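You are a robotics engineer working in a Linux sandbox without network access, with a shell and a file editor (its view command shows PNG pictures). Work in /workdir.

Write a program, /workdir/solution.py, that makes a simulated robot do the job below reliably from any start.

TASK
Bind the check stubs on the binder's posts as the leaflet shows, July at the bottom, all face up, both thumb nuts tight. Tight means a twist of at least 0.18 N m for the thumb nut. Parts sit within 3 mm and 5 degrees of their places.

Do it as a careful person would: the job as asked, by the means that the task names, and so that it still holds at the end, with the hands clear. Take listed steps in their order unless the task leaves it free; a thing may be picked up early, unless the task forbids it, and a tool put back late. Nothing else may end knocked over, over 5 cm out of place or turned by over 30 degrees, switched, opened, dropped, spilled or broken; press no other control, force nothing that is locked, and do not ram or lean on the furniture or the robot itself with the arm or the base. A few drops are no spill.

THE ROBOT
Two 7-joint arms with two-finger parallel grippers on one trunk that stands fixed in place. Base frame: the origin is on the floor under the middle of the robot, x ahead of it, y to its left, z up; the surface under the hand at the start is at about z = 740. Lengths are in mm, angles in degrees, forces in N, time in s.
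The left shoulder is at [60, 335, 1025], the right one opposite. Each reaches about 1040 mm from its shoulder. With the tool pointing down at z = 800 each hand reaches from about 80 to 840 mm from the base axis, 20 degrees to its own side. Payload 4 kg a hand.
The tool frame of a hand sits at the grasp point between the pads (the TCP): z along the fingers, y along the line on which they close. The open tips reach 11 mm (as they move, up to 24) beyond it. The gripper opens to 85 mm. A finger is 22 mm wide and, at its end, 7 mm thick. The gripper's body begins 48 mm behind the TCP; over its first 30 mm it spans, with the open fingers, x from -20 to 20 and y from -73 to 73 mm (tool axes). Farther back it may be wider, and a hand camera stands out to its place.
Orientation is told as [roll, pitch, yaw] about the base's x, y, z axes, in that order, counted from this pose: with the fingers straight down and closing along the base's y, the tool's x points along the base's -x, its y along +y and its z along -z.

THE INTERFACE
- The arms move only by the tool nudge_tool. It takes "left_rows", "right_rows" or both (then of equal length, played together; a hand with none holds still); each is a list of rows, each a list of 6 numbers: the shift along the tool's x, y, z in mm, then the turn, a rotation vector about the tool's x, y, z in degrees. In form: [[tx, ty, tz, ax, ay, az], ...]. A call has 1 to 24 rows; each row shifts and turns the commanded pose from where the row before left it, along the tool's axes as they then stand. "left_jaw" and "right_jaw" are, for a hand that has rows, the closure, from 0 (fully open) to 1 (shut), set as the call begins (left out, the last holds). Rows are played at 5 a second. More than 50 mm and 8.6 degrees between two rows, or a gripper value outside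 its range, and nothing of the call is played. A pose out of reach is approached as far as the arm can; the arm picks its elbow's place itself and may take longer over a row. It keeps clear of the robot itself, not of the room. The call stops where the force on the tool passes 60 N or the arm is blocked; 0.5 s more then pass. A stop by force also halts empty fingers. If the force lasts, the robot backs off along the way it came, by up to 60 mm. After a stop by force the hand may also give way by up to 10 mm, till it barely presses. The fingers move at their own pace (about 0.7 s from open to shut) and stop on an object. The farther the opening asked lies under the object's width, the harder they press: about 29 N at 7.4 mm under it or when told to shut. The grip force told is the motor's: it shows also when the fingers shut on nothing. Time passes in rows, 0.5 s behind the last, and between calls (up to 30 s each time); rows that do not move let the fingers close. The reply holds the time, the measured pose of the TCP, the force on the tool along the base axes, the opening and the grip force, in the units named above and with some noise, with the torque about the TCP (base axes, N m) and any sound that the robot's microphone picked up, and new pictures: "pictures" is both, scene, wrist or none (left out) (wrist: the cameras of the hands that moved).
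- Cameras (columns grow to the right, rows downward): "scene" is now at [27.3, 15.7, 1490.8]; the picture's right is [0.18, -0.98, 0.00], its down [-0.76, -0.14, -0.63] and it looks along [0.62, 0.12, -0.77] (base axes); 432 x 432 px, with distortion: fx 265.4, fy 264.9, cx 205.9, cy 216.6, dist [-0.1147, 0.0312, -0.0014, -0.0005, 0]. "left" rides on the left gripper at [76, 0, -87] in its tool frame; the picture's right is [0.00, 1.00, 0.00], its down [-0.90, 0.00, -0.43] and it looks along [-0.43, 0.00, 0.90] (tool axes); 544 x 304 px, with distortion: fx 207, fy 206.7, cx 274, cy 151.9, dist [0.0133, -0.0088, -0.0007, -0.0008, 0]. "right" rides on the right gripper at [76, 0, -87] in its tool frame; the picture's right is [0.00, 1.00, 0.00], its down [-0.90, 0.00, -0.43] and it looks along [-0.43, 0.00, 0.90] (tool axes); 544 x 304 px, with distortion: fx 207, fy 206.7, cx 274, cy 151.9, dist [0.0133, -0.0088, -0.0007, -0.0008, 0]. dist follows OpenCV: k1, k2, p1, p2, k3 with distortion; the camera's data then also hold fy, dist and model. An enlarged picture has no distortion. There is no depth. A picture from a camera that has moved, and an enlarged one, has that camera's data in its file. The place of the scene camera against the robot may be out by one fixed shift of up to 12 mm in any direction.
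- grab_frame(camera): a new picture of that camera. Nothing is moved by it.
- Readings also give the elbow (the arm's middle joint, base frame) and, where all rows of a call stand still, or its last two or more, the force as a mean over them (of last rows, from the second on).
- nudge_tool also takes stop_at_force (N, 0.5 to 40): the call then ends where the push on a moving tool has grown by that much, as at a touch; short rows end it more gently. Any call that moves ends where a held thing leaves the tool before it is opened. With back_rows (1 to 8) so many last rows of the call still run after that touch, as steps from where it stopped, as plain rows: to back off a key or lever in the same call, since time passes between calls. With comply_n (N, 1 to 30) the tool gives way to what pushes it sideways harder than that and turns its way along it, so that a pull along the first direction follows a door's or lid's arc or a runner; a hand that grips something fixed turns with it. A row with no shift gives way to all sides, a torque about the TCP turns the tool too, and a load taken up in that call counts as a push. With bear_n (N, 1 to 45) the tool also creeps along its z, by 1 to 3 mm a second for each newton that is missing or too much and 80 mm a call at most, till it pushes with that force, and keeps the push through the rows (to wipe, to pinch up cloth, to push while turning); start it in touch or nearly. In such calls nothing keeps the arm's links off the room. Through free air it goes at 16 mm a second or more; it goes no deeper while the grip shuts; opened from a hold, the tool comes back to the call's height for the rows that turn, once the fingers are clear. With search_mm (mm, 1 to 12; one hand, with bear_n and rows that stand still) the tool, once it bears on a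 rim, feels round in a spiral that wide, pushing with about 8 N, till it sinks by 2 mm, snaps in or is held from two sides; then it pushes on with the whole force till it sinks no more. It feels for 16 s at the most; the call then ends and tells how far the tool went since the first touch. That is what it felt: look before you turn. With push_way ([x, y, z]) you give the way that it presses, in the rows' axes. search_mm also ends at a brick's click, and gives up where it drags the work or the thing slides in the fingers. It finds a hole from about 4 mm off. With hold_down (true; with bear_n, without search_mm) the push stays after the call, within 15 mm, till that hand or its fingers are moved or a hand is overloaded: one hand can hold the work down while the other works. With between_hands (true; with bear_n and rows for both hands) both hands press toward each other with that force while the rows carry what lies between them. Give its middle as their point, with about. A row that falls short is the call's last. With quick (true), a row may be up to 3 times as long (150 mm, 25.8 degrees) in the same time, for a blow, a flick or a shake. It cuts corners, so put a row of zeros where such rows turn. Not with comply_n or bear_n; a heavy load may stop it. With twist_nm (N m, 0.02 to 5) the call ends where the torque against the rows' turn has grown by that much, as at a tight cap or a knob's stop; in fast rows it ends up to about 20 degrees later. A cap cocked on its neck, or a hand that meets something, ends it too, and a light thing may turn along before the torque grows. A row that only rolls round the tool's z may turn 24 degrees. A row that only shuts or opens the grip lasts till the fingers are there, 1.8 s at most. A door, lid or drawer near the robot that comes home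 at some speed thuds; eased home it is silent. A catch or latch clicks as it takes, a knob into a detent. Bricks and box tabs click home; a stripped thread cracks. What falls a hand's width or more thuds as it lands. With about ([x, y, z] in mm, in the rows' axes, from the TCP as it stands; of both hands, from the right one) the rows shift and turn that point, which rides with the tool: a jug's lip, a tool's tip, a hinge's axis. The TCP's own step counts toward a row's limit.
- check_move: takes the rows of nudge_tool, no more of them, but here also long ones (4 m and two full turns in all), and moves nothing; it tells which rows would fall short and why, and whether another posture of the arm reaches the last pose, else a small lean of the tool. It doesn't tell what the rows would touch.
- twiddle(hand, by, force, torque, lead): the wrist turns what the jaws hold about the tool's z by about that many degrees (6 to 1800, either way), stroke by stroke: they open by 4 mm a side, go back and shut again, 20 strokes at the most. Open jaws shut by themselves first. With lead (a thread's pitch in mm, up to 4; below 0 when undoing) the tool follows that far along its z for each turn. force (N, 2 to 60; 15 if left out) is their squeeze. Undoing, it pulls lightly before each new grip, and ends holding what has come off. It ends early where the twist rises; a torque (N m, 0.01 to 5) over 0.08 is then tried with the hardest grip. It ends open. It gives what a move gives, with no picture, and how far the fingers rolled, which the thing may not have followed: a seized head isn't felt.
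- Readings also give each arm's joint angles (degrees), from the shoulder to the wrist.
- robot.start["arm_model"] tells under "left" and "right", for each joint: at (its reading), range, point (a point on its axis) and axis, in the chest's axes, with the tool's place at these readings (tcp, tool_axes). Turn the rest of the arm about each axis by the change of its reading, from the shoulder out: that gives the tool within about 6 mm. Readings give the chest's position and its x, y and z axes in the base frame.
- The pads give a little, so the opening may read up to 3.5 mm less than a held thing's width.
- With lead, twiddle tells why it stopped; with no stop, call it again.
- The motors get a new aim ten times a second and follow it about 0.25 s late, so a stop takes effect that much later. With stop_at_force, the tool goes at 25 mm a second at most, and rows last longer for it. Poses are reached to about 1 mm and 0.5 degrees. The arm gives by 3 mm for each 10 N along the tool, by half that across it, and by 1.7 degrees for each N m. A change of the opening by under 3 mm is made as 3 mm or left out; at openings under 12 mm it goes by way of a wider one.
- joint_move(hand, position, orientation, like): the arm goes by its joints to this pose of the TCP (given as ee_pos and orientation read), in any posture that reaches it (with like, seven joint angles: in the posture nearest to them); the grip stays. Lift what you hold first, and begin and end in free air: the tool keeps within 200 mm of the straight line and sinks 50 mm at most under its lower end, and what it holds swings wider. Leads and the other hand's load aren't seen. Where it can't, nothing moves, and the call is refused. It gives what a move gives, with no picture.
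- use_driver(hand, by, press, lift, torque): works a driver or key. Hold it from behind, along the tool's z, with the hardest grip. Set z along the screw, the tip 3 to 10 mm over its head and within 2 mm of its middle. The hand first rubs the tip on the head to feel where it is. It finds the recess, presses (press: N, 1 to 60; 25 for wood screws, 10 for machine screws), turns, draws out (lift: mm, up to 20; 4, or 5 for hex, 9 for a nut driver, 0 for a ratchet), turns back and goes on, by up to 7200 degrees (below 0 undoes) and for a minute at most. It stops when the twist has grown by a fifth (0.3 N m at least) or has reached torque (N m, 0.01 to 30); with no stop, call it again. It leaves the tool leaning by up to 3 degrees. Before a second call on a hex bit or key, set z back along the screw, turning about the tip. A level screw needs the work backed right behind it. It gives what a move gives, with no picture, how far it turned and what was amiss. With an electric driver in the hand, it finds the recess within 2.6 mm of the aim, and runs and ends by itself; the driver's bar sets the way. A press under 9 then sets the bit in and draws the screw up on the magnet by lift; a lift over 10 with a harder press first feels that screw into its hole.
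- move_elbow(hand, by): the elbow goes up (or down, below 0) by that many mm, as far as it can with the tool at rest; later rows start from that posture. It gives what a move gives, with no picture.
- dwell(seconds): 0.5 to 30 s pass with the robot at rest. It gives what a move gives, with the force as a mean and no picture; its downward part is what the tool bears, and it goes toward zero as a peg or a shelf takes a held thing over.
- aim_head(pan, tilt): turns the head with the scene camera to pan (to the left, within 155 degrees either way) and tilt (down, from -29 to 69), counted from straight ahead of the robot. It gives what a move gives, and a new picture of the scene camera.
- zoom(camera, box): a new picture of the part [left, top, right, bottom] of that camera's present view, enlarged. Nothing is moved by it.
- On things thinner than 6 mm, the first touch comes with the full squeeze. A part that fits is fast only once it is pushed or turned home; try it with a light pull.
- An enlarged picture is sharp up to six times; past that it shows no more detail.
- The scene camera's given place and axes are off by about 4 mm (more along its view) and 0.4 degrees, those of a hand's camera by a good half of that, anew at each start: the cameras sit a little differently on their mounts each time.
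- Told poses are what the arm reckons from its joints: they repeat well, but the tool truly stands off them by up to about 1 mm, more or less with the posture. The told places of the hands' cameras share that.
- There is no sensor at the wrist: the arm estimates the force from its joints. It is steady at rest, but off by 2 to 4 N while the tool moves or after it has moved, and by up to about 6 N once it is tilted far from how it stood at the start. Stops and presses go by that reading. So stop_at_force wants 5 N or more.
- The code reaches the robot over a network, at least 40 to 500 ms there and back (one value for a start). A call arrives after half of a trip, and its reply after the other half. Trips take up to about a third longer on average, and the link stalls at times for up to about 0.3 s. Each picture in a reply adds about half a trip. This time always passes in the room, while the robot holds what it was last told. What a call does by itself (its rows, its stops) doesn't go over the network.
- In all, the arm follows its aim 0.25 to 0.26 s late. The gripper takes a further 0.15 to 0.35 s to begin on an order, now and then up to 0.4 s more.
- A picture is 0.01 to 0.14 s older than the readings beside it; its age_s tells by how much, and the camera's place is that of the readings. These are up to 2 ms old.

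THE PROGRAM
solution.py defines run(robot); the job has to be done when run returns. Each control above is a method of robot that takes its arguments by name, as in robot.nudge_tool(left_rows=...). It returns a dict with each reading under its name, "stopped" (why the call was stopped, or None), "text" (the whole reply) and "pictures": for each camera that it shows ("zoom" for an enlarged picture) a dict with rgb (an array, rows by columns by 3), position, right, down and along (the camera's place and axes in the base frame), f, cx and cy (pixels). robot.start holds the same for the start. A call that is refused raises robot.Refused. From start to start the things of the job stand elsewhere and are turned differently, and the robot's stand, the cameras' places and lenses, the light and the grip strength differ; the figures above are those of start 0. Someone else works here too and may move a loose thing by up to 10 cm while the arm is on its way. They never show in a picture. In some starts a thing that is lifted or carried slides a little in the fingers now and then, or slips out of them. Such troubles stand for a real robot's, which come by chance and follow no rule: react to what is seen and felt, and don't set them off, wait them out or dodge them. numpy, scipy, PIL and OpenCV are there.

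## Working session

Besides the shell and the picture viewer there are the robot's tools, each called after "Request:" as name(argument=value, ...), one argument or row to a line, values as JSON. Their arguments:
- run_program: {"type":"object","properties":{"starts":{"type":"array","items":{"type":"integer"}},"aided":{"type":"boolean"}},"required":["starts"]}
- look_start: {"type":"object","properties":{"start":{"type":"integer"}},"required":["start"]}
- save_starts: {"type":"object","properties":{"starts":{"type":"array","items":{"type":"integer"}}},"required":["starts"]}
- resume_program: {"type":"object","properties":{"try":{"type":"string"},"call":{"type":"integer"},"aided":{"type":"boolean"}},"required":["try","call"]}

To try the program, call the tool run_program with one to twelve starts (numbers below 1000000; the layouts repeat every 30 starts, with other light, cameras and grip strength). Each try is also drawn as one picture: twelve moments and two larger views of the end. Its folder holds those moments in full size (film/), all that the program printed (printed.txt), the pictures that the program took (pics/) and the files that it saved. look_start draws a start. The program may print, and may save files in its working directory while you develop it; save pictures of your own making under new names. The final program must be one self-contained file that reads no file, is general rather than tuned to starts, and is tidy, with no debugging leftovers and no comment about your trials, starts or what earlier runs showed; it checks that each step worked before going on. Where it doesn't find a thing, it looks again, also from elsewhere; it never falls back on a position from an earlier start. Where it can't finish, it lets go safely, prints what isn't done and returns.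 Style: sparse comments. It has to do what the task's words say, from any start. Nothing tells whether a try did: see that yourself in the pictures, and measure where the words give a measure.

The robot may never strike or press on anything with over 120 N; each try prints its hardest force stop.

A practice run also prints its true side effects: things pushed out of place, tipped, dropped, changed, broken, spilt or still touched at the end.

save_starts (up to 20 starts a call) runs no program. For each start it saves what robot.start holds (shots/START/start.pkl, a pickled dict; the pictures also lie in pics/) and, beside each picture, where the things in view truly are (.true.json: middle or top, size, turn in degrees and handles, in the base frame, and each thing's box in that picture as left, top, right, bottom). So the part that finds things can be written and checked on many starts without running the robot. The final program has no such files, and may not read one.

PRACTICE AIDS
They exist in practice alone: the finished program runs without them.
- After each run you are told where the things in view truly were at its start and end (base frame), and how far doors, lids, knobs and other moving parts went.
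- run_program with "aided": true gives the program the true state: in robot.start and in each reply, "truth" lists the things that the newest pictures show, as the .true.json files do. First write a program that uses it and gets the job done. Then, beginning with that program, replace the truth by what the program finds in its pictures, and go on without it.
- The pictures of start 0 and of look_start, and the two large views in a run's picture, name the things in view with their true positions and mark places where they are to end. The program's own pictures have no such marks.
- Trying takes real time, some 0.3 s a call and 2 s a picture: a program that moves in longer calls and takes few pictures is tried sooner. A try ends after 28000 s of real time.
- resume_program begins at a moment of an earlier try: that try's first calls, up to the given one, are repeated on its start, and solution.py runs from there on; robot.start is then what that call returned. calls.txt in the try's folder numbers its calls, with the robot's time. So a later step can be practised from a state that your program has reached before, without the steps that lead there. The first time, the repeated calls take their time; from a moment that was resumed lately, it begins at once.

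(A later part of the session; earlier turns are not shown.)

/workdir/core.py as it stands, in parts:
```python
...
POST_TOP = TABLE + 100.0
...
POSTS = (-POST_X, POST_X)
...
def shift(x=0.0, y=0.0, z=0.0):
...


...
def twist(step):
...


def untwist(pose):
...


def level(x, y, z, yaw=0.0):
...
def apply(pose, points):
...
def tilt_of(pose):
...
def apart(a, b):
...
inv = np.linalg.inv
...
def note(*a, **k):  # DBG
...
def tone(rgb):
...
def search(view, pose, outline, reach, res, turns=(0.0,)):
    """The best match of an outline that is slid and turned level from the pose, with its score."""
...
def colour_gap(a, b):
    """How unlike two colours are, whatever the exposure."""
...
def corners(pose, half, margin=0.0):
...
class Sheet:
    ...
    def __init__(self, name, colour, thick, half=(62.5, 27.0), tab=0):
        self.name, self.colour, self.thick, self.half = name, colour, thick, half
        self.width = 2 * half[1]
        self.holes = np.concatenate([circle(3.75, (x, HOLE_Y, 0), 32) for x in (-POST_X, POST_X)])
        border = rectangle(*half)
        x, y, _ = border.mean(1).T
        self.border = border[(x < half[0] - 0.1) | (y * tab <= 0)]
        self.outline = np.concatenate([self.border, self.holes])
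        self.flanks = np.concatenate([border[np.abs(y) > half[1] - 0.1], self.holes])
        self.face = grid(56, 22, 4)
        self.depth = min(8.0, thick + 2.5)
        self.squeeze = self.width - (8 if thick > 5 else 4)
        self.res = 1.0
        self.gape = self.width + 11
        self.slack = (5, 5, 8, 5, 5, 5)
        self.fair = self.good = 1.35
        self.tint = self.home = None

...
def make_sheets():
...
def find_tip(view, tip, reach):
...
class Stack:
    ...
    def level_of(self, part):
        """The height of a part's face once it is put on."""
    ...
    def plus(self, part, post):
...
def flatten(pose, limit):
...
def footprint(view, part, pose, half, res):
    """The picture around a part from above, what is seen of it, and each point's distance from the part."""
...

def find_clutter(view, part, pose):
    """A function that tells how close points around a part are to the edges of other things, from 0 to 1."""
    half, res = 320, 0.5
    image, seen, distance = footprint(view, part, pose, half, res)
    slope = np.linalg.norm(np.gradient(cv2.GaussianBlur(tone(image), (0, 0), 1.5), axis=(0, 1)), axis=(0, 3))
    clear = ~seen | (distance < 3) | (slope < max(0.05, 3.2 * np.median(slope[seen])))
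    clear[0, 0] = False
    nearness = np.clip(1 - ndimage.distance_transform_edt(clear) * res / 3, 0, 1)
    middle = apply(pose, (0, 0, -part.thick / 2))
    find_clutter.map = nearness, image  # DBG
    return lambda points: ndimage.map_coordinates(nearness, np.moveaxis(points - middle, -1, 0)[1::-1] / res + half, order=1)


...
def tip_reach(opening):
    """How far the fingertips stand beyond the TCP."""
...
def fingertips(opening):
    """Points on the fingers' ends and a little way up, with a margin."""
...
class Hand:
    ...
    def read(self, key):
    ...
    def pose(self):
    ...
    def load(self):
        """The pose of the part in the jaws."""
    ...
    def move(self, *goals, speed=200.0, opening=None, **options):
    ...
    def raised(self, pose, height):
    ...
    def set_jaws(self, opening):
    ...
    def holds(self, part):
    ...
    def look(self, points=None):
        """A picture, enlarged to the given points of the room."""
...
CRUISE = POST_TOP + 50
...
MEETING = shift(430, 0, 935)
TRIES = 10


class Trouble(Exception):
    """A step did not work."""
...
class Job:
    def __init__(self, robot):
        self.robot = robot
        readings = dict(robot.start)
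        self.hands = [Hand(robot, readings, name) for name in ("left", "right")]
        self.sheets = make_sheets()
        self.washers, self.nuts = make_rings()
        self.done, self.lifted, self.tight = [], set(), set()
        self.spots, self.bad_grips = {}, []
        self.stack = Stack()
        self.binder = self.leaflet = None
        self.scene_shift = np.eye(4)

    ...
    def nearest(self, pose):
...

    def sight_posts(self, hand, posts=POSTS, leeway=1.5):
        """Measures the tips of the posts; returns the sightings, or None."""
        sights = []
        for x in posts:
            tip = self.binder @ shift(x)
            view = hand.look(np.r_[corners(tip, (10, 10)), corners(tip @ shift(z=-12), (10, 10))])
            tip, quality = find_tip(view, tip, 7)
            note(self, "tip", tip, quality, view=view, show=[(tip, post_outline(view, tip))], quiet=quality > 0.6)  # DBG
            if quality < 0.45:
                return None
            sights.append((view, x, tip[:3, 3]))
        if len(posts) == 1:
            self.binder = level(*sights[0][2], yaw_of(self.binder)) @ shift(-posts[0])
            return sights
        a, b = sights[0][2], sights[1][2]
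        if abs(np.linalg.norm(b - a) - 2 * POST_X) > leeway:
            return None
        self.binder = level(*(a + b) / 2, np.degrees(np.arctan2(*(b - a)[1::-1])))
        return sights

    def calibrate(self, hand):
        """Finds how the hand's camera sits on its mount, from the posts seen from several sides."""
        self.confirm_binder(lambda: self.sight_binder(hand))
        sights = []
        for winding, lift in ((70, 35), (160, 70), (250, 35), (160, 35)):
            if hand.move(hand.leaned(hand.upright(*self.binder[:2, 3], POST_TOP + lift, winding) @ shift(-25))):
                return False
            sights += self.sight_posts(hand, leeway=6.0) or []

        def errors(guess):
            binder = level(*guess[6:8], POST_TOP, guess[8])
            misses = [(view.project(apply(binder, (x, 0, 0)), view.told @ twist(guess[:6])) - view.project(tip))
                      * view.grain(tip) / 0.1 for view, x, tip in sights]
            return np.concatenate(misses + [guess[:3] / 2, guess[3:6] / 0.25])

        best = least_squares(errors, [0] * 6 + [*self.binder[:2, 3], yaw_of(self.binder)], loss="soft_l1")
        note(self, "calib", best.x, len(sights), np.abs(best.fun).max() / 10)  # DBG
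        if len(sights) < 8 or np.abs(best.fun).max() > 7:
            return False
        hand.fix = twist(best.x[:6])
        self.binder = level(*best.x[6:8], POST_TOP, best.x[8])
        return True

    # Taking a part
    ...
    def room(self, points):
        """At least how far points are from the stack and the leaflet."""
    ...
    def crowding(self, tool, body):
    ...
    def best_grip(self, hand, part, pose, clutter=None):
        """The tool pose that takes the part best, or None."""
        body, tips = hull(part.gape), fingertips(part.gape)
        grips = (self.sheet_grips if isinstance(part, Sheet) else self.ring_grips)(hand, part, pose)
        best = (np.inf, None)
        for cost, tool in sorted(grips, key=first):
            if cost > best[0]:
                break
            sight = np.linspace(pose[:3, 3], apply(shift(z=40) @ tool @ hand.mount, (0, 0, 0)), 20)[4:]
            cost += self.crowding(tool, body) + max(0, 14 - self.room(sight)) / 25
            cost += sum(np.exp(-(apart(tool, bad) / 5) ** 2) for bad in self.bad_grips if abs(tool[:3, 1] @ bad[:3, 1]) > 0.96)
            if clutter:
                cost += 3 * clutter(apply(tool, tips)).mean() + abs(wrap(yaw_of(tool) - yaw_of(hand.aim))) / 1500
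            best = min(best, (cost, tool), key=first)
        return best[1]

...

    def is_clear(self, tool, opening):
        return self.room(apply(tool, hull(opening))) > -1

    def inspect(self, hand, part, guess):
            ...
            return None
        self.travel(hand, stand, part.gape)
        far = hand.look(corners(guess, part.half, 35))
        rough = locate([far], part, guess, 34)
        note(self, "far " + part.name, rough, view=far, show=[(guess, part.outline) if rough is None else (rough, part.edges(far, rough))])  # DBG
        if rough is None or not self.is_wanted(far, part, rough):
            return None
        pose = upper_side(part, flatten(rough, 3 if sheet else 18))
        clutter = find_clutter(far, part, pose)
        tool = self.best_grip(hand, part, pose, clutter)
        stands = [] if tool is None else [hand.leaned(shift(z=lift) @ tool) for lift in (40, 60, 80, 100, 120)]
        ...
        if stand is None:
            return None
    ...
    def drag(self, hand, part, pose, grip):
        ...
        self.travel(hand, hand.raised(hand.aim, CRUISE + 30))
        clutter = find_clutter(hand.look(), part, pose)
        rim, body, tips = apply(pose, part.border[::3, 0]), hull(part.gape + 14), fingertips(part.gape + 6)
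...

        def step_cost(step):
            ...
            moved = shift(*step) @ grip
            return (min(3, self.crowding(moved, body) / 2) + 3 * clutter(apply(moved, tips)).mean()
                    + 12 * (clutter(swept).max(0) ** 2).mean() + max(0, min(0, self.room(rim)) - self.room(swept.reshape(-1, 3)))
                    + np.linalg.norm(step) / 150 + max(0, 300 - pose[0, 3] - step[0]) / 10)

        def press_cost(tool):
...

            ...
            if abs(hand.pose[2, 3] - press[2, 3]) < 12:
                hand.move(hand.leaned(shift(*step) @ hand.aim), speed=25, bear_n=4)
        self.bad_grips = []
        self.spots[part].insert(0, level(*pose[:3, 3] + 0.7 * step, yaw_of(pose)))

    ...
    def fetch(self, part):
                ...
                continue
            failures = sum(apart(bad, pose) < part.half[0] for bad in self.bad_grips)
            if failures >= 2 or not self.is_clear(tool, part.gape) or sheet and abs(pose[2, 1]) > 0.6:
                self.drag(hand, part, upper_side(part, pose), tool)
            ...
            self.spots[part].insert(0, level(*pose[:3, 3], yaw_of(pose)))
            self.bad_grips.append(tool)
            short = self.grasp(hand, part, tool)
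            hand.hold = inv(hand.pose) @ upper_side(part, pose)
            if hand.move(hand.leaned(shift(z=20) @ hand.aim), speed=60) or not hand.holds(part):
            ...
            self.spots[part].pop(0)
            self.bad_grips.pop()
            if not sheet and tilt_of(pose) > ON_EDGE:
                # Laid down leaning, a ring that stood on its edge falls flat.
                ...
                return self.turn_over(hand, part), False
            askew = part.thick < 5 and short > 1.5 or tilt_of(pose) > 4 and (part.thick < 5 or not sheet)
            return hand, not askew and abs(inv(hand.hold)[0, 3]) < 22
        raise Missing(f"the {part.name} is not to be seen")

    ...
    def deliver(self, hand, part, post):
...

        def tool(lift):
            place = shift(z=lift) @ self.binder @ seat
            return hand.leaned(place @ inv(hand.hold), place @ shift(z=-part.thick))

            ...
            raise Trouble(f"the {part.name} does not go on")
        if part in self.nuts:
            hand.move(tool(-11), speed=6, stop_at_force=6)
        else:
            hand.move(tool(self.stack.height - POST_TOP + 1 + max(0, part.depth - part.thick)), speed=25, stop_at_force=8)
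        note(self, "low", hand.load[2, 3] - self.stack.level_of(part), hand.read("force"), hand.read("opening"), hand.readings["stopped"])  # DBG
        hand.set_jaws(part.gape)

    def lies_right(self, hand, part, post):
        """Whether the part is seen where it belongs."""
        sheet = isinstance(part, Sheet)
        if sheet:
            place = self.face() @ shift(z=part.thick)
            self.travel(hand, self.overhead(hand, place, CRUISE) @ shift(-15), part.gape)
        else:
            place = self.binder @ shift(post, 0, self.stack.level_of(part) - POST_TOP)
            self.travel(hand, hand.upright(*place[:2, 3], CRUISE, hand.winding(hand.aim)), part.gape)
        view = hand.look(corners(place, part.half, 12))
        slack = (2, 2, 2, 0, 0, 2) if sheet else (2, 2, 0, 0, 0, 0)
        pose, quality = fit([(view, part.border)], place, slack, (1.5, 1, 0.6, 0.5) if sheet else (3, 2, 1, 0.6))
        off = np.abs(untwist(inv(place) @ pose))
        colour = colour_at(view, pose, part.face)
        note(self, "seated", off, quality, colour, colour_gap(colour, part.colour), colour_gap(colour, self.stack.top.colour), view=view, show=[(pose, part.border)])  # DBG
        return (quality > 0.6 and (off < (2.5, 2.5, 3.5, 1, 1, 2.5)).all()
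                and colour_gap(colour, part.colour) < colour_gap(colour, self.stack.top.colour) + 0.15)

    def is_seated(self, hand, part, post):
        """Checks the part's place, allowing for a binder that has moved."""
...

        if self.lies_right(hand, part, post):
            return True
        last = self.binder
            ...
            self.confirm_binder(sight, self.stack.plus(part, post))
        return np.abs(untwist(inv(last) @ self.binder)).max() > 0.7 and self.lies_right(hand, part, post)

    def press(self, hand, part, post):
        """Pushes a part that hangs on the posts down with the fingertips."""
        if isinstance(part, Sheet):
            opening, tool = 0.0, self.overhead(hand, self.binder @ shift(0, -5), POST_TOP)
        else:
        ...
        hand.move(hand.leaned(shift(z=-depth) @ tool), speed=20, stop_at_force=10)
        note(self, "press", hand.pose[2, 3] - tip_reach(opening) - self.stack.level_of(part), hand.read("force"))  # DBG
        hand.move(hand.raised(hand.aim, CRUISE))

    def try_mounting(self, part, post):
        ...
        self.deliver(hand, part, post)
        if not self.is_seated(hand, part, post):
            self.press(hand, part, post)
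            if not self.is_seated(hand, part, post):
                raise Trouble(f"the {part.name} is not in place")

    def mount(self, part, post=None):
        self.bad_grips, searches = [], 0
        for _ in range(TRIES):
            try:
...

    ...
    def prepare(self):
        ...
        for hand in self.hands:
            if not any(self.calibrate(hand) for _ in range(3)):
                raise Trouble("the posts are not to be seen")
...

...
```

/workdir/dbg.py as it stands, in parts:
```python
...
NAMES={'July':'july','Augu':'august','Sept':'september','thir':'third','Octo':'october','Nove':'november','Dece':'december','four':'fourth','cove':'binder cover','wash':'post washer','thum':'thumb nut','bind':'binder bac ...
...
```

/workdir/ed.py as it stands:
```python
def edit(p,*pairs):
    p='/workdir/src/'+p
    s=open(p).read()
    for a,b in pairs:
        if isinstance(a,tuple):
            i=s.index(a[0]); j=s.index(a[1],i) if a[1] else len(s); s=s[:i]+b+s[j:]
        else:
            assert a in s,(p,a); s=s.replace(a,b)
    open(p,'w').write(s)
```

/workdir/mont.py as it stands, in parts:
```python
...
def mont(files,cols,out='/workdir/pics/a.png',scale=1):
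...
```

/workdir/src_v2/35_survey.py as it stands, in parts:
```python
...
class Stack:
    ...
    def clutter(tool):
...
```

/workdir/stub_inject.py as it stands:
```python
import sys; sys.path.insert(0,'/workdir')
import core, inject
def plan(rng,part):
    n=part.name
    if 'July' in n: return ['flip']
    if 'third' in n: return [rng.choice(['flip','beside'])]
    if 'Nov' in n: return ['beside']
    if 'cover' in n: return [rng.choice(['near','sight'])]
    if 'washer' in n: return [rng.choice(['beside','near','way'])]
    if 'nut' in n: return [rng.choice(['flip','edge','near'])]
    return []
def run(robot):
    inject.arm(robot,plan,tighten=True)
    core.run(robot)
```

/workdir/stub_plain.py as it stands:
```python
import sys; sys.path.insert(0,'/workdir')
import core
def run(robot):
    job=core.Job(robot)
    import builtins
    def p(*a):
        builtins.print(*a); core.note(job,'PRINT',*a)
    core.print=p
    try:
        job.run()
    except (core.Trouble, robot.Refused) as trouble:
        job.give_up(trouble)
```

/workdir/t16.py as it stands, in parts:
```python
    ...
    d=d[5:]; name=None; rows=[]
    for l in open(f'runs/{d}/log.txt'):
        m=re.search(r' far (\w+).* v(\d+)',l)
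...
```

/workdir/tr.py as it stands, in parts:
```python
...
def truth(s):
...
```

View /workdir/pics/a.png

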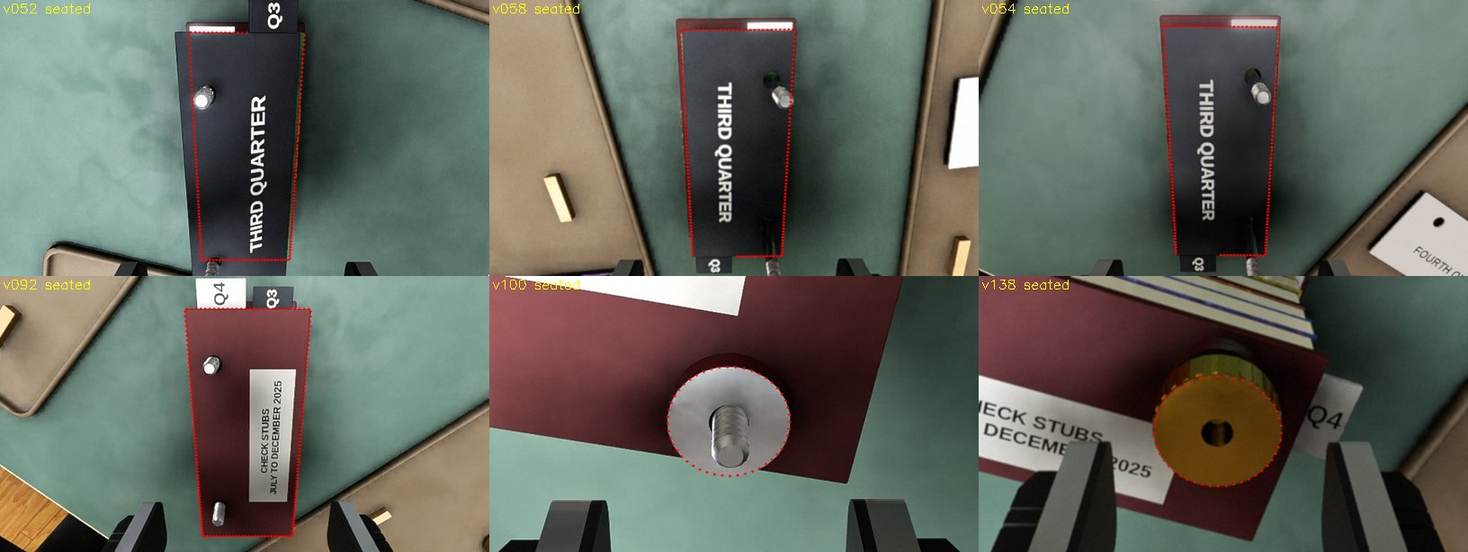

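```bash
cd /workdir && cp -r src src_v3 && python - <<'EOF'
from ed import edit
edit('30_things.py',("self.depth = min(8.0, thick + 2.5)","self.depth = min(8.0, thick + 4.0)"))
edit('35_survey.py',
(('def find_clutter(',None),'''def find_clutter(view, part, pose, others):
    """A function that tells how close points around a part are to other things, from 0 to 1.

    It goes by the edges in the picture and by the corners of the things known to lie about."""
    half, res = 320, 0.5
    middle = apply(pose, (0, 0, -part.thick / 2))
    image, seen, distance = footprint(view, part, pose, half, res)
    slope = np.linalg.norm(np.gradient(cv2.GaussianBlur(tone(image), (0, 0), 1.5), axis=(0, 1)), axis=(0, 3))
    labels, _ = ndimage.label(seen & (slope > max(0.05, 3.2 * np.median(slope[seen]))))
    taken = np.uint8((labels > 0) & (np.bincount(labels.ravel())[labels] > 25))
    for other in others:
        cv2.fillConvexPoly(taken, np.int32((other - middle)[:, :2] / res + half), 1)
    taken[distance < 3], taken[0, 0] = 0, 1
    nearness = np.clip(1 - ndimage.distance_transform_edt(taken == 0) * res / 3, 0, 1)
    find_clutter.map = nearness, image  # DBG

    def at(points):
        return ndimage.map_coordinates(nearness, np.moveaxis(points - middle, -1, 0)[1::-1] / res + half, order=1)

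    return at


def hindrance(nearness):
    """The cost of fingertips among clutter; one corner that lands on something stops them."""
    return 2 * nearness.mean() + 2 * np.sort(nearness)[-len(nearness) // 16:].mean()
'''))
edit('50_job.py',
("TRIES = 10\n","JIGGLES = ((0, 0, 0), (0, 0.6, 0), (0, -0.6, 0), (0.6, 0, 0), (-0.6, 0, 0))\nTRIES = 24\n"),
("self.spots, self.bad_grips = {}, []","self.spots, self.bad_grips, self.drag_goals, self.failures = {}, [], [], 0"),
("def sight_posts(self, hand, posts=POSTS, leeway=1.5):","def sight_posts(self, hand, posts=POSTS, reach=7, leeway=1.5):"),
('''            view = hand.look(np.r_[corners(tip, (10, 10)), corners(tip @ shift(z=-12), (10, 10))])
            tip, quality = find_tip(view, tip, 7)
''','''            view = hand.look(np.r_[corners(tip, (3, 3), reach), corners(tip @ shift(z=-12), (3, 3), reach)])
            tip, quality = find_tip(view, tip, reach)
'''),
("sights += self.sight_posts(hand, leeway=6.0) or []","sights += self.sight_posts(hand, reach=12, leeway=6.0) or []"),
('''        if len(sights) < 8 or np.abs(best.fun).max() > 7:
            return False
        hand.fix = twist(best.x[:6])
        self.binder = level(*best.x[6:8], POST_TOP, best.x[8])
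        return True
''','''        good = (np.abs(best.fun[:-6]).reshape(-1, 2) < 7).all(1)
        if good.sum() >= 5:
            hand.fix = twist(best.x[:6])
            self.binder = level(*best.x[6:8], POST_TOP, best.x[8])
        return good.sum() >= needed
'''),
("def calibrate(self, hand):","def calibrate(self, hand, needed):"),
("if not any(self.calibrate(hand) for _ in range(3)):","if not any(self.calibrate(hand, needed) for needed in (8, 8, 7, 6)):"),
("cost += 3 * clutter(apply(tool, tips)).mean() + abs(","cost += hindrance(clutter(apply(tool, tips))) + abs("),
('''    def is_clear(self, tool, opening):''','''    def clutter(self, view, part, pose):
        return find_clutter(view, part, pose, [corners(sheet.home, sheet.half, -5) for sheet in self.sheets
                                               if sheet.home is not None and sheet not in self.lifted | {part}])

    def is_clear(self, tool, opening):'''),
("clutter = find_clutter(far, part, pose)","clutter = self.clutter(far, part, pose)"),
("clutter = find_clutter(hand.look(), part, pose)","clutter = self.clutter(hand.look(), part, pose)"),
('''            return (min(3, self.crowding(moved, body) / 2) + 3 * clutter(apply(moved, tips)).mean()
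                    + 12 * (clutter(swept).max(0) ** 2).mean() + max(0, min(0, self.room(rim)) - self.room(swept.reshape(-1, 3)))
                    + np.linalg.norm(step) / 150 + max(0, 300 - pose[0, 3] - step[0]) / 10)
''','''            return (min(3, self.crowding(moved, body) / 2) + hindrance(clutter(apply(moved, tips)))
                    + 12 * (clutter(swept).max(0) ** 2).mean()
                    + max(0, min(0, self.room(rim)) - self.room(swept.reshape(-1, 3)))
                    + sum(np.exp(-(apart(moved, goal) / 25) ** 2) for goal in self.drag_goals)
                    + np.linalg.norm(step) / 150 + max(0, 300 - moved[0, 3]) / 10)
'''),
("speed=25, bear_n=4)\n        self.bad_grips = []\n","speed=25, bear_n=6)\n        self.drag_goals.append(shift(*step) @ pose)\n        self.failures = 0\n"),
('''            failures = sum(apart(bad, pose) < part.half[0] for bad in self.bad_grips)
            if failures >= 2 or''','''            if self.failures >= 2 or'''),
('''            self.bad_grips.append(tool)
''','''            self.bad_grips.append(tool)
            self.failures += 1
'''),
('''            self.bad_grips.pop()
''','''            self.bad_grips, self.drag_goals, self.failures = [], [], 0
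'''),
('''            askew = part.thick < 5 and short > 1.5 or tilt_of(pose) > 4 and (part.thick < 5 or not sheet)
''','''            askew = part.thick < 5 and (short > 3 or abs(pose[2, 1]) > 0.07) if sheet else tilt_of(pose) > 4
'''),
("        self.bad_grips, searches = [], 0\n","        self.bad_grips, self.drag_goals, self.failures, searches = [], [], 0, 0\n"),
('''        def tool(lift):
            place = shift(z=lift) @ self.binder @ seat
''','''        def tool(lift, aside=(0, 0, 0)):
            place = self.binder @ shift(*aside) @ shift(z=lift) @ seat
'''),
(('''        if part in self.nuts:
            hand.move(tool(-11)''','''    def lies_right('''),'''        if part in self.nuts:
            hand.move(tool(-11), speed=6, stop_at_force=6)
        else:
            self.lower(hand, part, tool)
        note(self, "low", hand.load[2, 3] - self.stack.level_of(part), hand.read("force"), hand.read("opening"), hand.readings["stopped"])  # DBG
        hand.set_jaws(part.gape)

    def lower(self, hand, part, tool):
        """Lowers a threaded part to just over the stack, jiggling it where it catches under the thread."""
        low = self.stack.height - POST_TOP + 1 + max(0, part.depth - part.thick)
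        for aside in JIGGLES:
            lift = hand.load[2, 3] - part.thick - POST_TOP
            if lift < low + 3 or not hand.holds(part):
                return
            if any(aside):
                note(self, "caught", lift, aside, untwist(inv(tool(lift)) @ hand.pose))  # DBG
                hand.move(tool(min(lift + 3, -4), aside), speed=25)
            hand.move(tool(low, aside), speed=25, stop_at_force=8)

'''),
('''    def lies_right(self, hand, part, post):''','''    def lies_right(self, hand, part, post, enough):'''),
('''        return (quality > 0.6 and (off < (2.5, 2.5, 3.5, 1, 1, 2.5)).all()
                and colour_gap(colour, part.colour) < colour_gap(colour, self.stack.top.colour) + 0.15)
''','''        return (quality > enough and (off < (2.5, 2.5, 3.5, 1, 1, 2.5)).all()
                and colour_gap(colour, part.colour) < colour_gap(colour, self.stack.top.colour) + 0.25)
'''),
("    def is_seated(self, hand, part, post):","    def is_seated(self, hand, part, post, enough=0.76):"),
("        if self.lies_right(hand, part, post):\n","        if self.lies_right(hand, part, post, enough):\n"),
("> 0.7 and self.lies_right(hand, part, post)","> 0.7 and self.lies_right(hand, part, post, enough)"),
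('''"""Pushes a part that hangs on the posts down with the fingertips."""''','''"""Pushes a part that hangs on the posts down with the fingertips; returns whether they got down."""'''),
("self.binder @ shift(0, -5), POST_TOP)","self.binder @ shift(0, 2), POST_TOP)"),
('''        note(self, "press", hand.pose[2, 3] - tip_reach(opening) - self.stack.level_of(part), hand.read("force"))  # DBG
        hand.move(hand.raised(hand.aim, CRUISE))
''','''        left = apply(hand.pose, (0, 0, tip_reach(opening)))[2] - self.stack.level_of(part)
        note(self, "press", left, hand.read("force"))  # DBG
        hand.move(hand.raised(hand.aim, CRUISE))
        return left < 3
'''),
('''        if not self.is_seated(hand, part, post):
            self.press(hand, part, post)
            if not self.is_seated(hand, part, post):
                raise Trouble(f"the {part.name} is not in place")
''','''        if not self.is_seated(hand, part, post):
            if not (self.press(hand, part, post) and self.is_seated(hand, part, post, 0.55)):
                raise Trouble(f"the {part.name} is not in place")
'''),
)
EOF
python build.py && cat > mock.py <<'EOF'
import pickle,numpy as np,core
from core import *
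from tr import *
class R:
    class Refused(Exception): pass
def job(s):
    r=R(); r.start=pickle.load(open(f'/workdir/shots/{s%30}/start.pkl','rb'))
    core.note=lambda *a,**k:None
    j=Job(r)
    return j
EOF
cat tr.py; ls shots/15
```

```text
import json,sys,pickle
def truth(s):
    out=[]
    for c in ['scene','left','right']:
        d=json.load(open(f'/workdir/shots/{s}/pics/000_{c}.true.json'))
        for t in d['things']:
            t={k:v for k,v in t.items() if k!='box'}
            if t not in out: out.append(t)
    return out
if __name__=='__main__':
    for s in map(int,sys.argv[1:]):
        d=pickle.load(open(f'shots/{s}/start.pkl','rb'))
        print('---',s,d['left_ee_pos'],d['right_ee_pos'],d['chest position'],d['head pan, tilt'])
        for t in sorted(truth(s),key=lambda t:t['name']):
            print('  ',t['name'][:22].ljust(22),t['centre'],t['size'],t['yaw'],t['tilt'],t['foot_top_z'],{k:v for k,v in t.items() if k not in('name','centre','size','yaw','tilt','foot_top_z')} or '')
pics
start.pkl
```

```bash
cd /workdir && cat > t18.py <<'EOF'
from mock import *
from t10 import load
from mont import mont
import dbg,cv2
def setup(s,k):
    j=job(s); T=truth(s%30)
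    g=lambda n:[t for t in T if t['name'].startswith(n)][0]
    b=g('binder back'); j.binder=level(*b['centre'][:2],840,b['yaw'])@shift(0,16)
    j.leaflet=level(b['centre'][0]+200,b['centre'][1],740,-90)
    for i,sh in enumerate(j.sheets):
        t=g(dbg.NAMES[sh.name[:4]]); sh.home=level(*t['centre'][:2],752,t['yaw'])
        if i<=k: j.lifted.add(sh)
        if i<k: j.done.append(sh); j.stack=j.stack.plus(sh,None)
    return j
out=[]
for run,s,k,ns in (('031_start15',15,7,(86,91,96)),('031_start11',11,4,(65,81,97))):
    for n in ns:
        j=setup(s,k); part=j.sheets[k]
        view,ps=load(run,n); pose=ps[0]; hand=j.nearest(pose); hand.aim=view.told@inv(hand.mount)
        cl=j.clutter(view,part,pose); near,image=find_clutter.map
        tool=j.best_grip(hand,part,pose,cl)
        im=np.uint8(np.clip(image,0,255)).copy(); im[...,0]=np.maximum(im[...,0],near*255); 
        mid=apply(pose,(0,0,-part.thick/2))
        pts=apply(tool,fingertips(part.gape))
        for p in (pts-mid)[:,:2]/0.5+320: im[int(p[1]),int(p[0])]=(0,0,255)
        print(n,np.round(untwist(inv(pose)@tool)[:3],1),hindrance(cl(pts)))
        out.append(im[100:540,100:540][::-1])
mont(out,3)
EOF
python t18.py
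```

```text
86 [-30.   -1.7   9.4] 0.119966786696102
91 [-30.   -1.6   9.9] 0.025549754801061295
96 [-30.   -1.6  10. ] 0.025327482945572105
65 [ 0.   0.  12.3] 2.9126001175938767
81 [-0.   0.  12.3] 3.1036346633356557
97 [ 0.  -0.  12.3] 2.0414918660677617
```

View /workdir/pics/a.png

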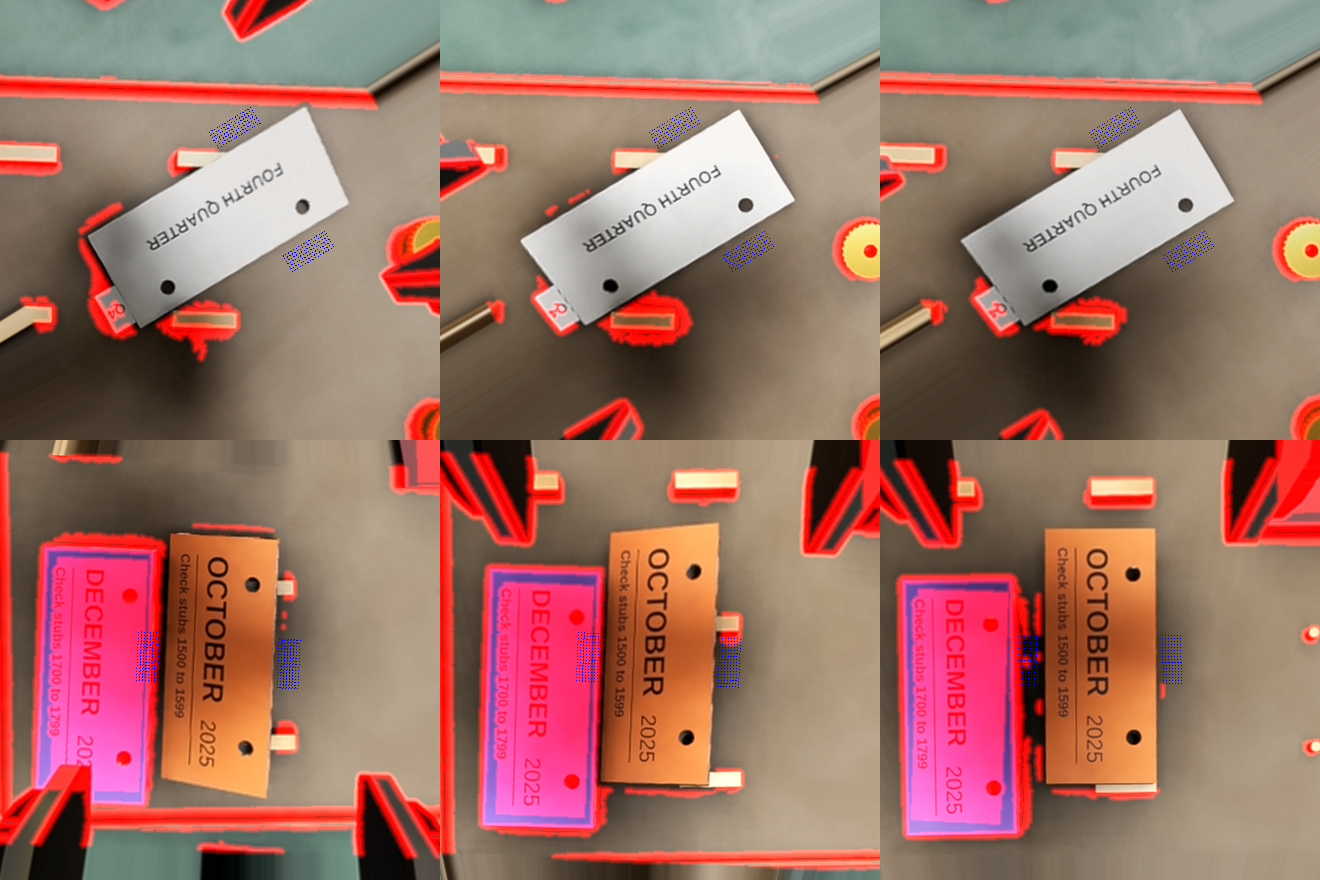

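```bash
cd /workdir && cat > t19.py <<'EOF'
from mock import *
from t10 import load
from mont import mont
import dbg,cv2,glob,re,sys
exec(open('t18.py').read().split('out=[]')[0])
out=[];H=[]
for d in sorted(glob.glob('runs/031_*'))+sorted(glob.glob('runs/029_*')):
    s=int(d.split('start')[1]); seen=set()
    for l in open(d+'/log.txt'):
        m=re.search(r' far (\w+).*\] v(\d+)',l)
        if not m or m.group(1) in seen or m.group(1) in('washer','thumb'): continue
        seen.add(m.group(1)); 
        k=[i for i,x in enumerate(make_sheets()) if x.name.startswith(m.group(1))][0]
        j=setup(s,k); part=j.sheets[k]
        view,ps=load(d[5:],int(m.group(2))); pose=flatten(ps[0],3); hand=j.nearest(pose); hand.aim=view.told@inv(hand.mount)
        if apart(pose,part.home)>8: continue
        cl=j.clutter(view,part,pose); near,image=find_clutter.map
        tool=j.best_grip(hand,part,pose,cl)
        t0=j.best_grip(hand,part,pose)
        pts=apply(t0,fingertips(part.gape)); h=hindrance(cl(pts)); H.append(round(h,2))
        a=untwist(inv(pose)@tool)[0]
        if h>0.25 or abs(a)>5:
            im=np.uint8(np.clip(image,0,255)).copy(); im[...,0]=np.maximum(im[...,0],near*255)
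            mid=apply(pose,(0,0,-part.thick/2))
            for p in (pts-mid)[:,:2]/0.5+320: im[int(p[1]),int(p[0])]=(0,0,255)
            im=im[170:470,170:470][::-1].copy(); cv2.putText(im,f'{s} {h:.2f} {a:.0f}',(3,15),0,0.5,(255,255,0))
            out.append(im)
print(len(H),sorted(H)[-20:])
if out: mont(out[:15],5)
EOF
python t19.py
```

```text
108 [np.float64(2.21), np.float64(2.22), np.float64(2.24), np.float64(2.26), np.float64(2.28), np.float64(2.28), np.float64(2.28), np.float64(2.29), np.float64(2.29), np.float64(2.29), np.float64(2.3), np.float64(2.31), np.float64(2.32), np.float64(2.34), np.float64(2.35), np.float64(2.35), np.float64(2.36), np.float64(2.46), np.float64(2.46), np.float64(2.61)]
```

View /workdir/pics/a.png

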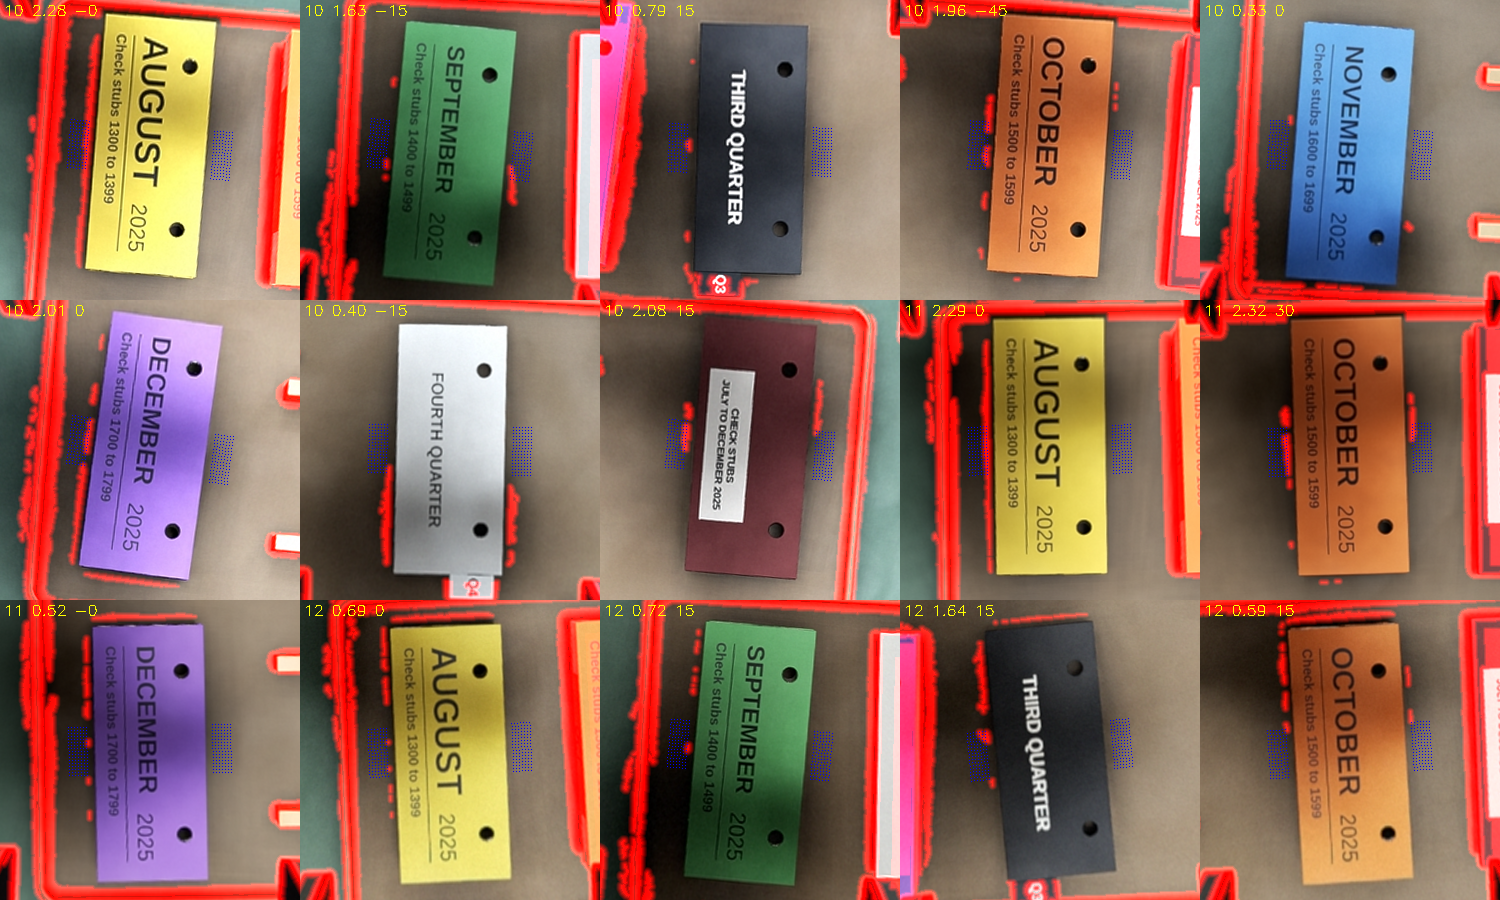

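```bash
cd /workdir && cat > t20.py <<'EOF'
from mock import *
from t10 import load
import dbg,cv2,glob,re,sys
exec(open('t18.py').read().split('out=[]')[0])
D=[]
def add(d,n,s,k,kind):
    j=setup(s,k); part=j.sheets[k]
    view,ps=load(d,n); pose=flatten(ps[0],3); hand=j.nearest(pose); hand.aim=view.told@inv(hand.mount)
    if kind=='n' and apart(pose,part.home)>8: return
    image,seen,dist=footprint(view,part,pose,320,0.5)
    t0=j.best_grip(hand,part,pose); mid=apply(pose,(0,0,-part.thick/2))
    pts=(apply(t0,fingertips(part.gape))-mid)[:,:2]/0.5+320
    c=slice(120,520)
    D.append((kind,d,n,image[c,c].astype(np.float16),seen[c,c],dist[c,c].astype(np.float16),pts-120))
for d in sorted(glob.glob('runs/031_*'))+sorted(glob.glob('runs/029_*')):
    s=int(d.split('start')[1]); seen=set()
    for l in open(d+'/log.txt'):
        m=re.search(r' far (\w+).*\] v(\d+)',l)
        if not m or m.group(1) in seen or m.group(1) in('washer','thumb'): continue
        seen.add(m.group(1)); 
        k=[i for i,x in enumerate(make_sheets()) if x.name.startswith(m.group(1))][0]
        add(d[5:],int(m.group(2)),s,k,'n')
for run,s,k,ns in (('031_start15',15,7,(86,91,96)),('031_start11',11,4,(65,81,97))):
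    for n in ns: add(run,n,s,k,'b')
pickle.dump(D,open('clut.pkl','wb'))
EOF
python t20.py; cat > t21.py <<'EOF'
import pickle,numpy as np,cv2,sys
from core import *
from mont import mont
D=pickle.load(open('clut.pkl','rb'))
def detA(image,seen,off,thr):
    t=np.log(np.maximum(image,0)+off)
    fine=cv2.GaussianBlur(t,(0,0),1.5)
    slope=np.linalg.norm(np.gradient(fine,axis=(0,1)),axis=(0,3))
    return seen&(slope>max(thr,3.2*np.median(slope[seen])))
def detB(image,seen,off,thr):
    t=cv2.GaussianBlur(np.log(np.maximum(image,0)+off),(0,0),1.5)
    hat=cv2.morphologyEx(t,cv2.MORPH_TOPHAT,np.ones((25,25),np.uint8)).max(2)
    return seen&(hat>thr)
def ev(det,show=False):
    H=[];out=[]
    for kind,d,n,image,seen,dist,pts in D:
        image=image.astype(np.float32)
        lab,_=ndimage.label(det(image,seen))
        taken=(lab>0)&(np.bincount(lab.ravel())[lab]>25)&(dist>=3); taken[0,0]=1
        near=np.clip(1-ndimage.distance_transform_edt(~taken)*0.5/3,0,1)
        h=hindrance(ndimage.map_coordinates(near,pts.T[::-1],order=1)); H.append((kind,h))
        im=np.uint8(np.clip(image,0,255)).copy(); im[...,0]=np.maximum(im[...,0],near*255)
        for p in pts: im[int(p[1]),int(p[0])]=(0,0,255)
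        im=im[50:350,50:350][::-1].copy(); cv2.putText(im,f'{d[4:]} {h:.2f}',(3,15),0,0.5,(255,255,0)); out.append((h+10*(kind=='b'),im))
    n=np.array([h for k,h in H if k=='n'])
    print((n>0.3).sum(),(n>1).sum(),np.round([h for k,h in H if k=='b'],1))
    if show: mont([im for _,im in sorted(out,key=first,reverse=True)[:15]],5)
if __name__=='__main__':
  for off,thr in ((30,.05),(30,.09),(80,.04),(80,.055),(150,.03),(150,.04),(300,.02),(300,.026)):
    print('A',off,thr,end=' '); ev(lambda i,s:detA(i,s,off,thr))
  for off,thr in ((80,.15),(80,.25)):
    print('B',off,thr,end=' '); ev(lambda i,s:detB(i,s,off,thr))
EOF
python t21.py
```

```text
A 30 0.05 68 53 [2.7 2.6 2.6 2.6 2.5 2. ]
A 30 0.09 10 8 [2.6 2.5 2.5 2.6 2.3 1.7]
A 80 0.04 24 15 [2.7 2.6 2.6 2.6 2.4 1.7]
A 80 0.055 3 1 [2.6 2.5 2.5 2.6 2.3 1.5]
A 150 0.03 7 6 [2.7 2.6 2.6 2.6 2.4 1.6]
A 150 0.04 1 0 [2.6 2.5 2.5 2.6 2.3 1.4]
A 300 0.02 2 2 [2.7 2.6 2.6 2.6 2.4 1.4]
A 300 0.026 1 0 [2.6 2.6 2.5 2.5 2.3 1.3]
B 80 0.15 0 0 [2.4 2.5 2.5 0.  0.  0. ]
B 80 0.25 0 0 [2.4 2.4 2.4 0.  0.  0. ]
```

```bash
cd /workdir && python -c "
from t21 import *
ev(lambda i,s:detA(i,s,150,0.04),True)"
```

```text
1 0 [2.6 2.5 2.5 2.6 2.3 1.4]
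```

View /workdir/pics/a.png

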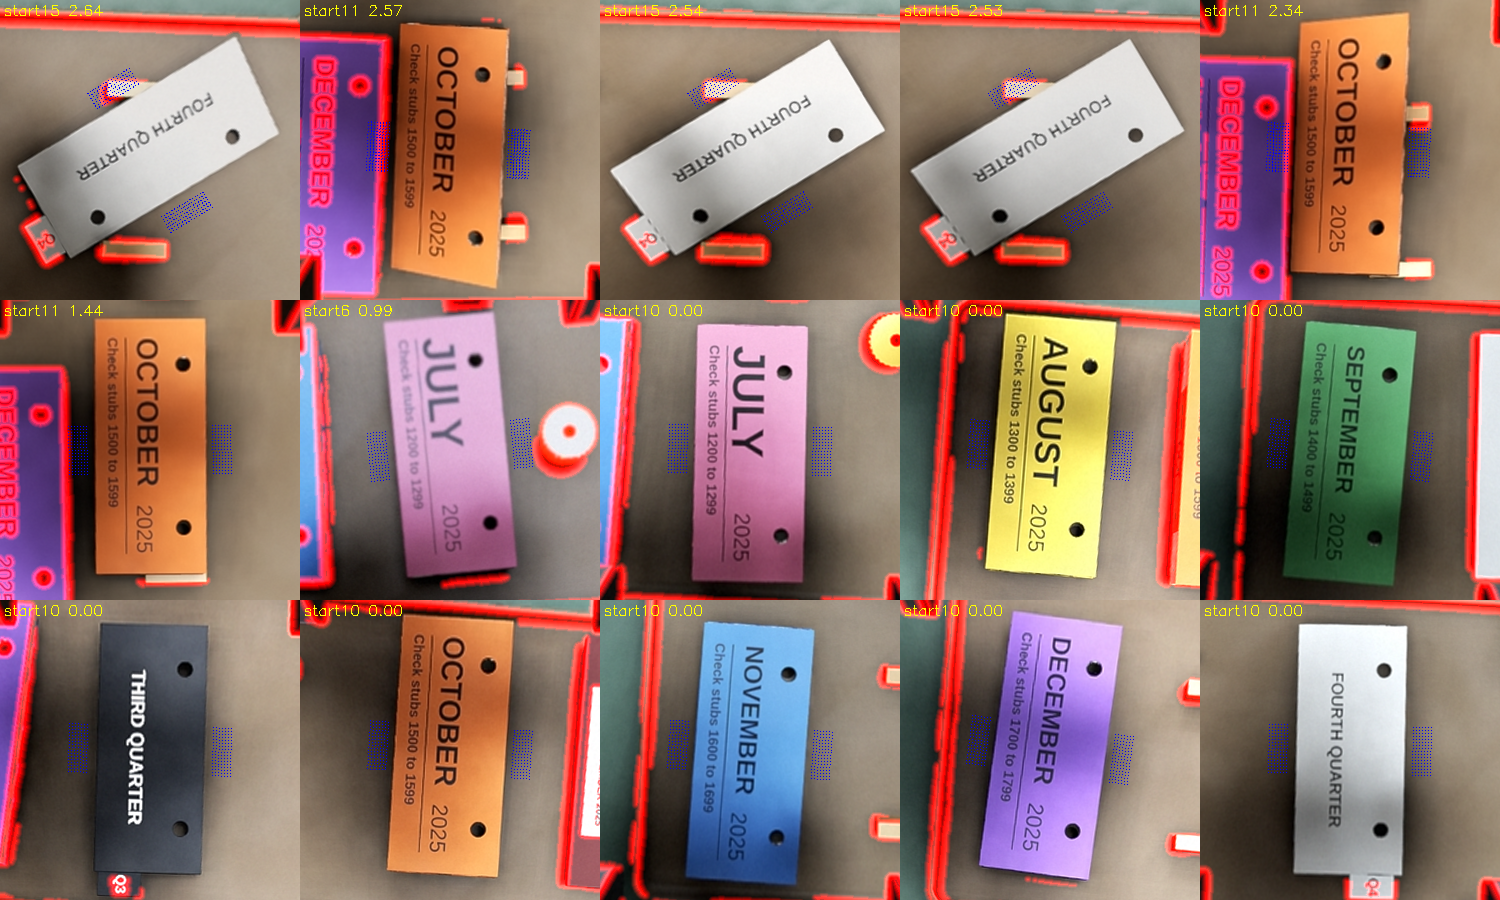

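```bash
cd /workdir && python - <<'EOF'
from ed import edit
edit('35_survey.py',
('''    slope = np.linalg.norm(np.gradient(cv2.GaussianBlur(tone(image), (0, 0), 1.5), axis=(0, 1)), axis=(0, 3))
    labels, _ = ndimage.label(seen & (slope > max(0.05, 3.2 * np.median(slope[seen]))))
''','''    smooth = cv2.GaussianBlur(tone(image + 120), (0, 0), 1.5)
    labels, _ = ndimage.label(seen & (np.linalg.norm(np.gradient(smooth, axis=(0, 1)), axis=(0, 3)) > 0.037))
'''))
EOF
python build.py && python t18.py
```

```text
86 [-30.   -1.7   9.4] 0.11696260260117289
91 [-30.   -1.6   9.9] 0.025549754801061295
96 [-30.   -1.6  10. ] 0.025327482945572105
65 [ 0.   0.  12.3] 2.86899118226175
81 [-0.   0.  12.3] 3.020390898860926
97 [ 0.  -0.  12.3] 1.4485166688899367
```

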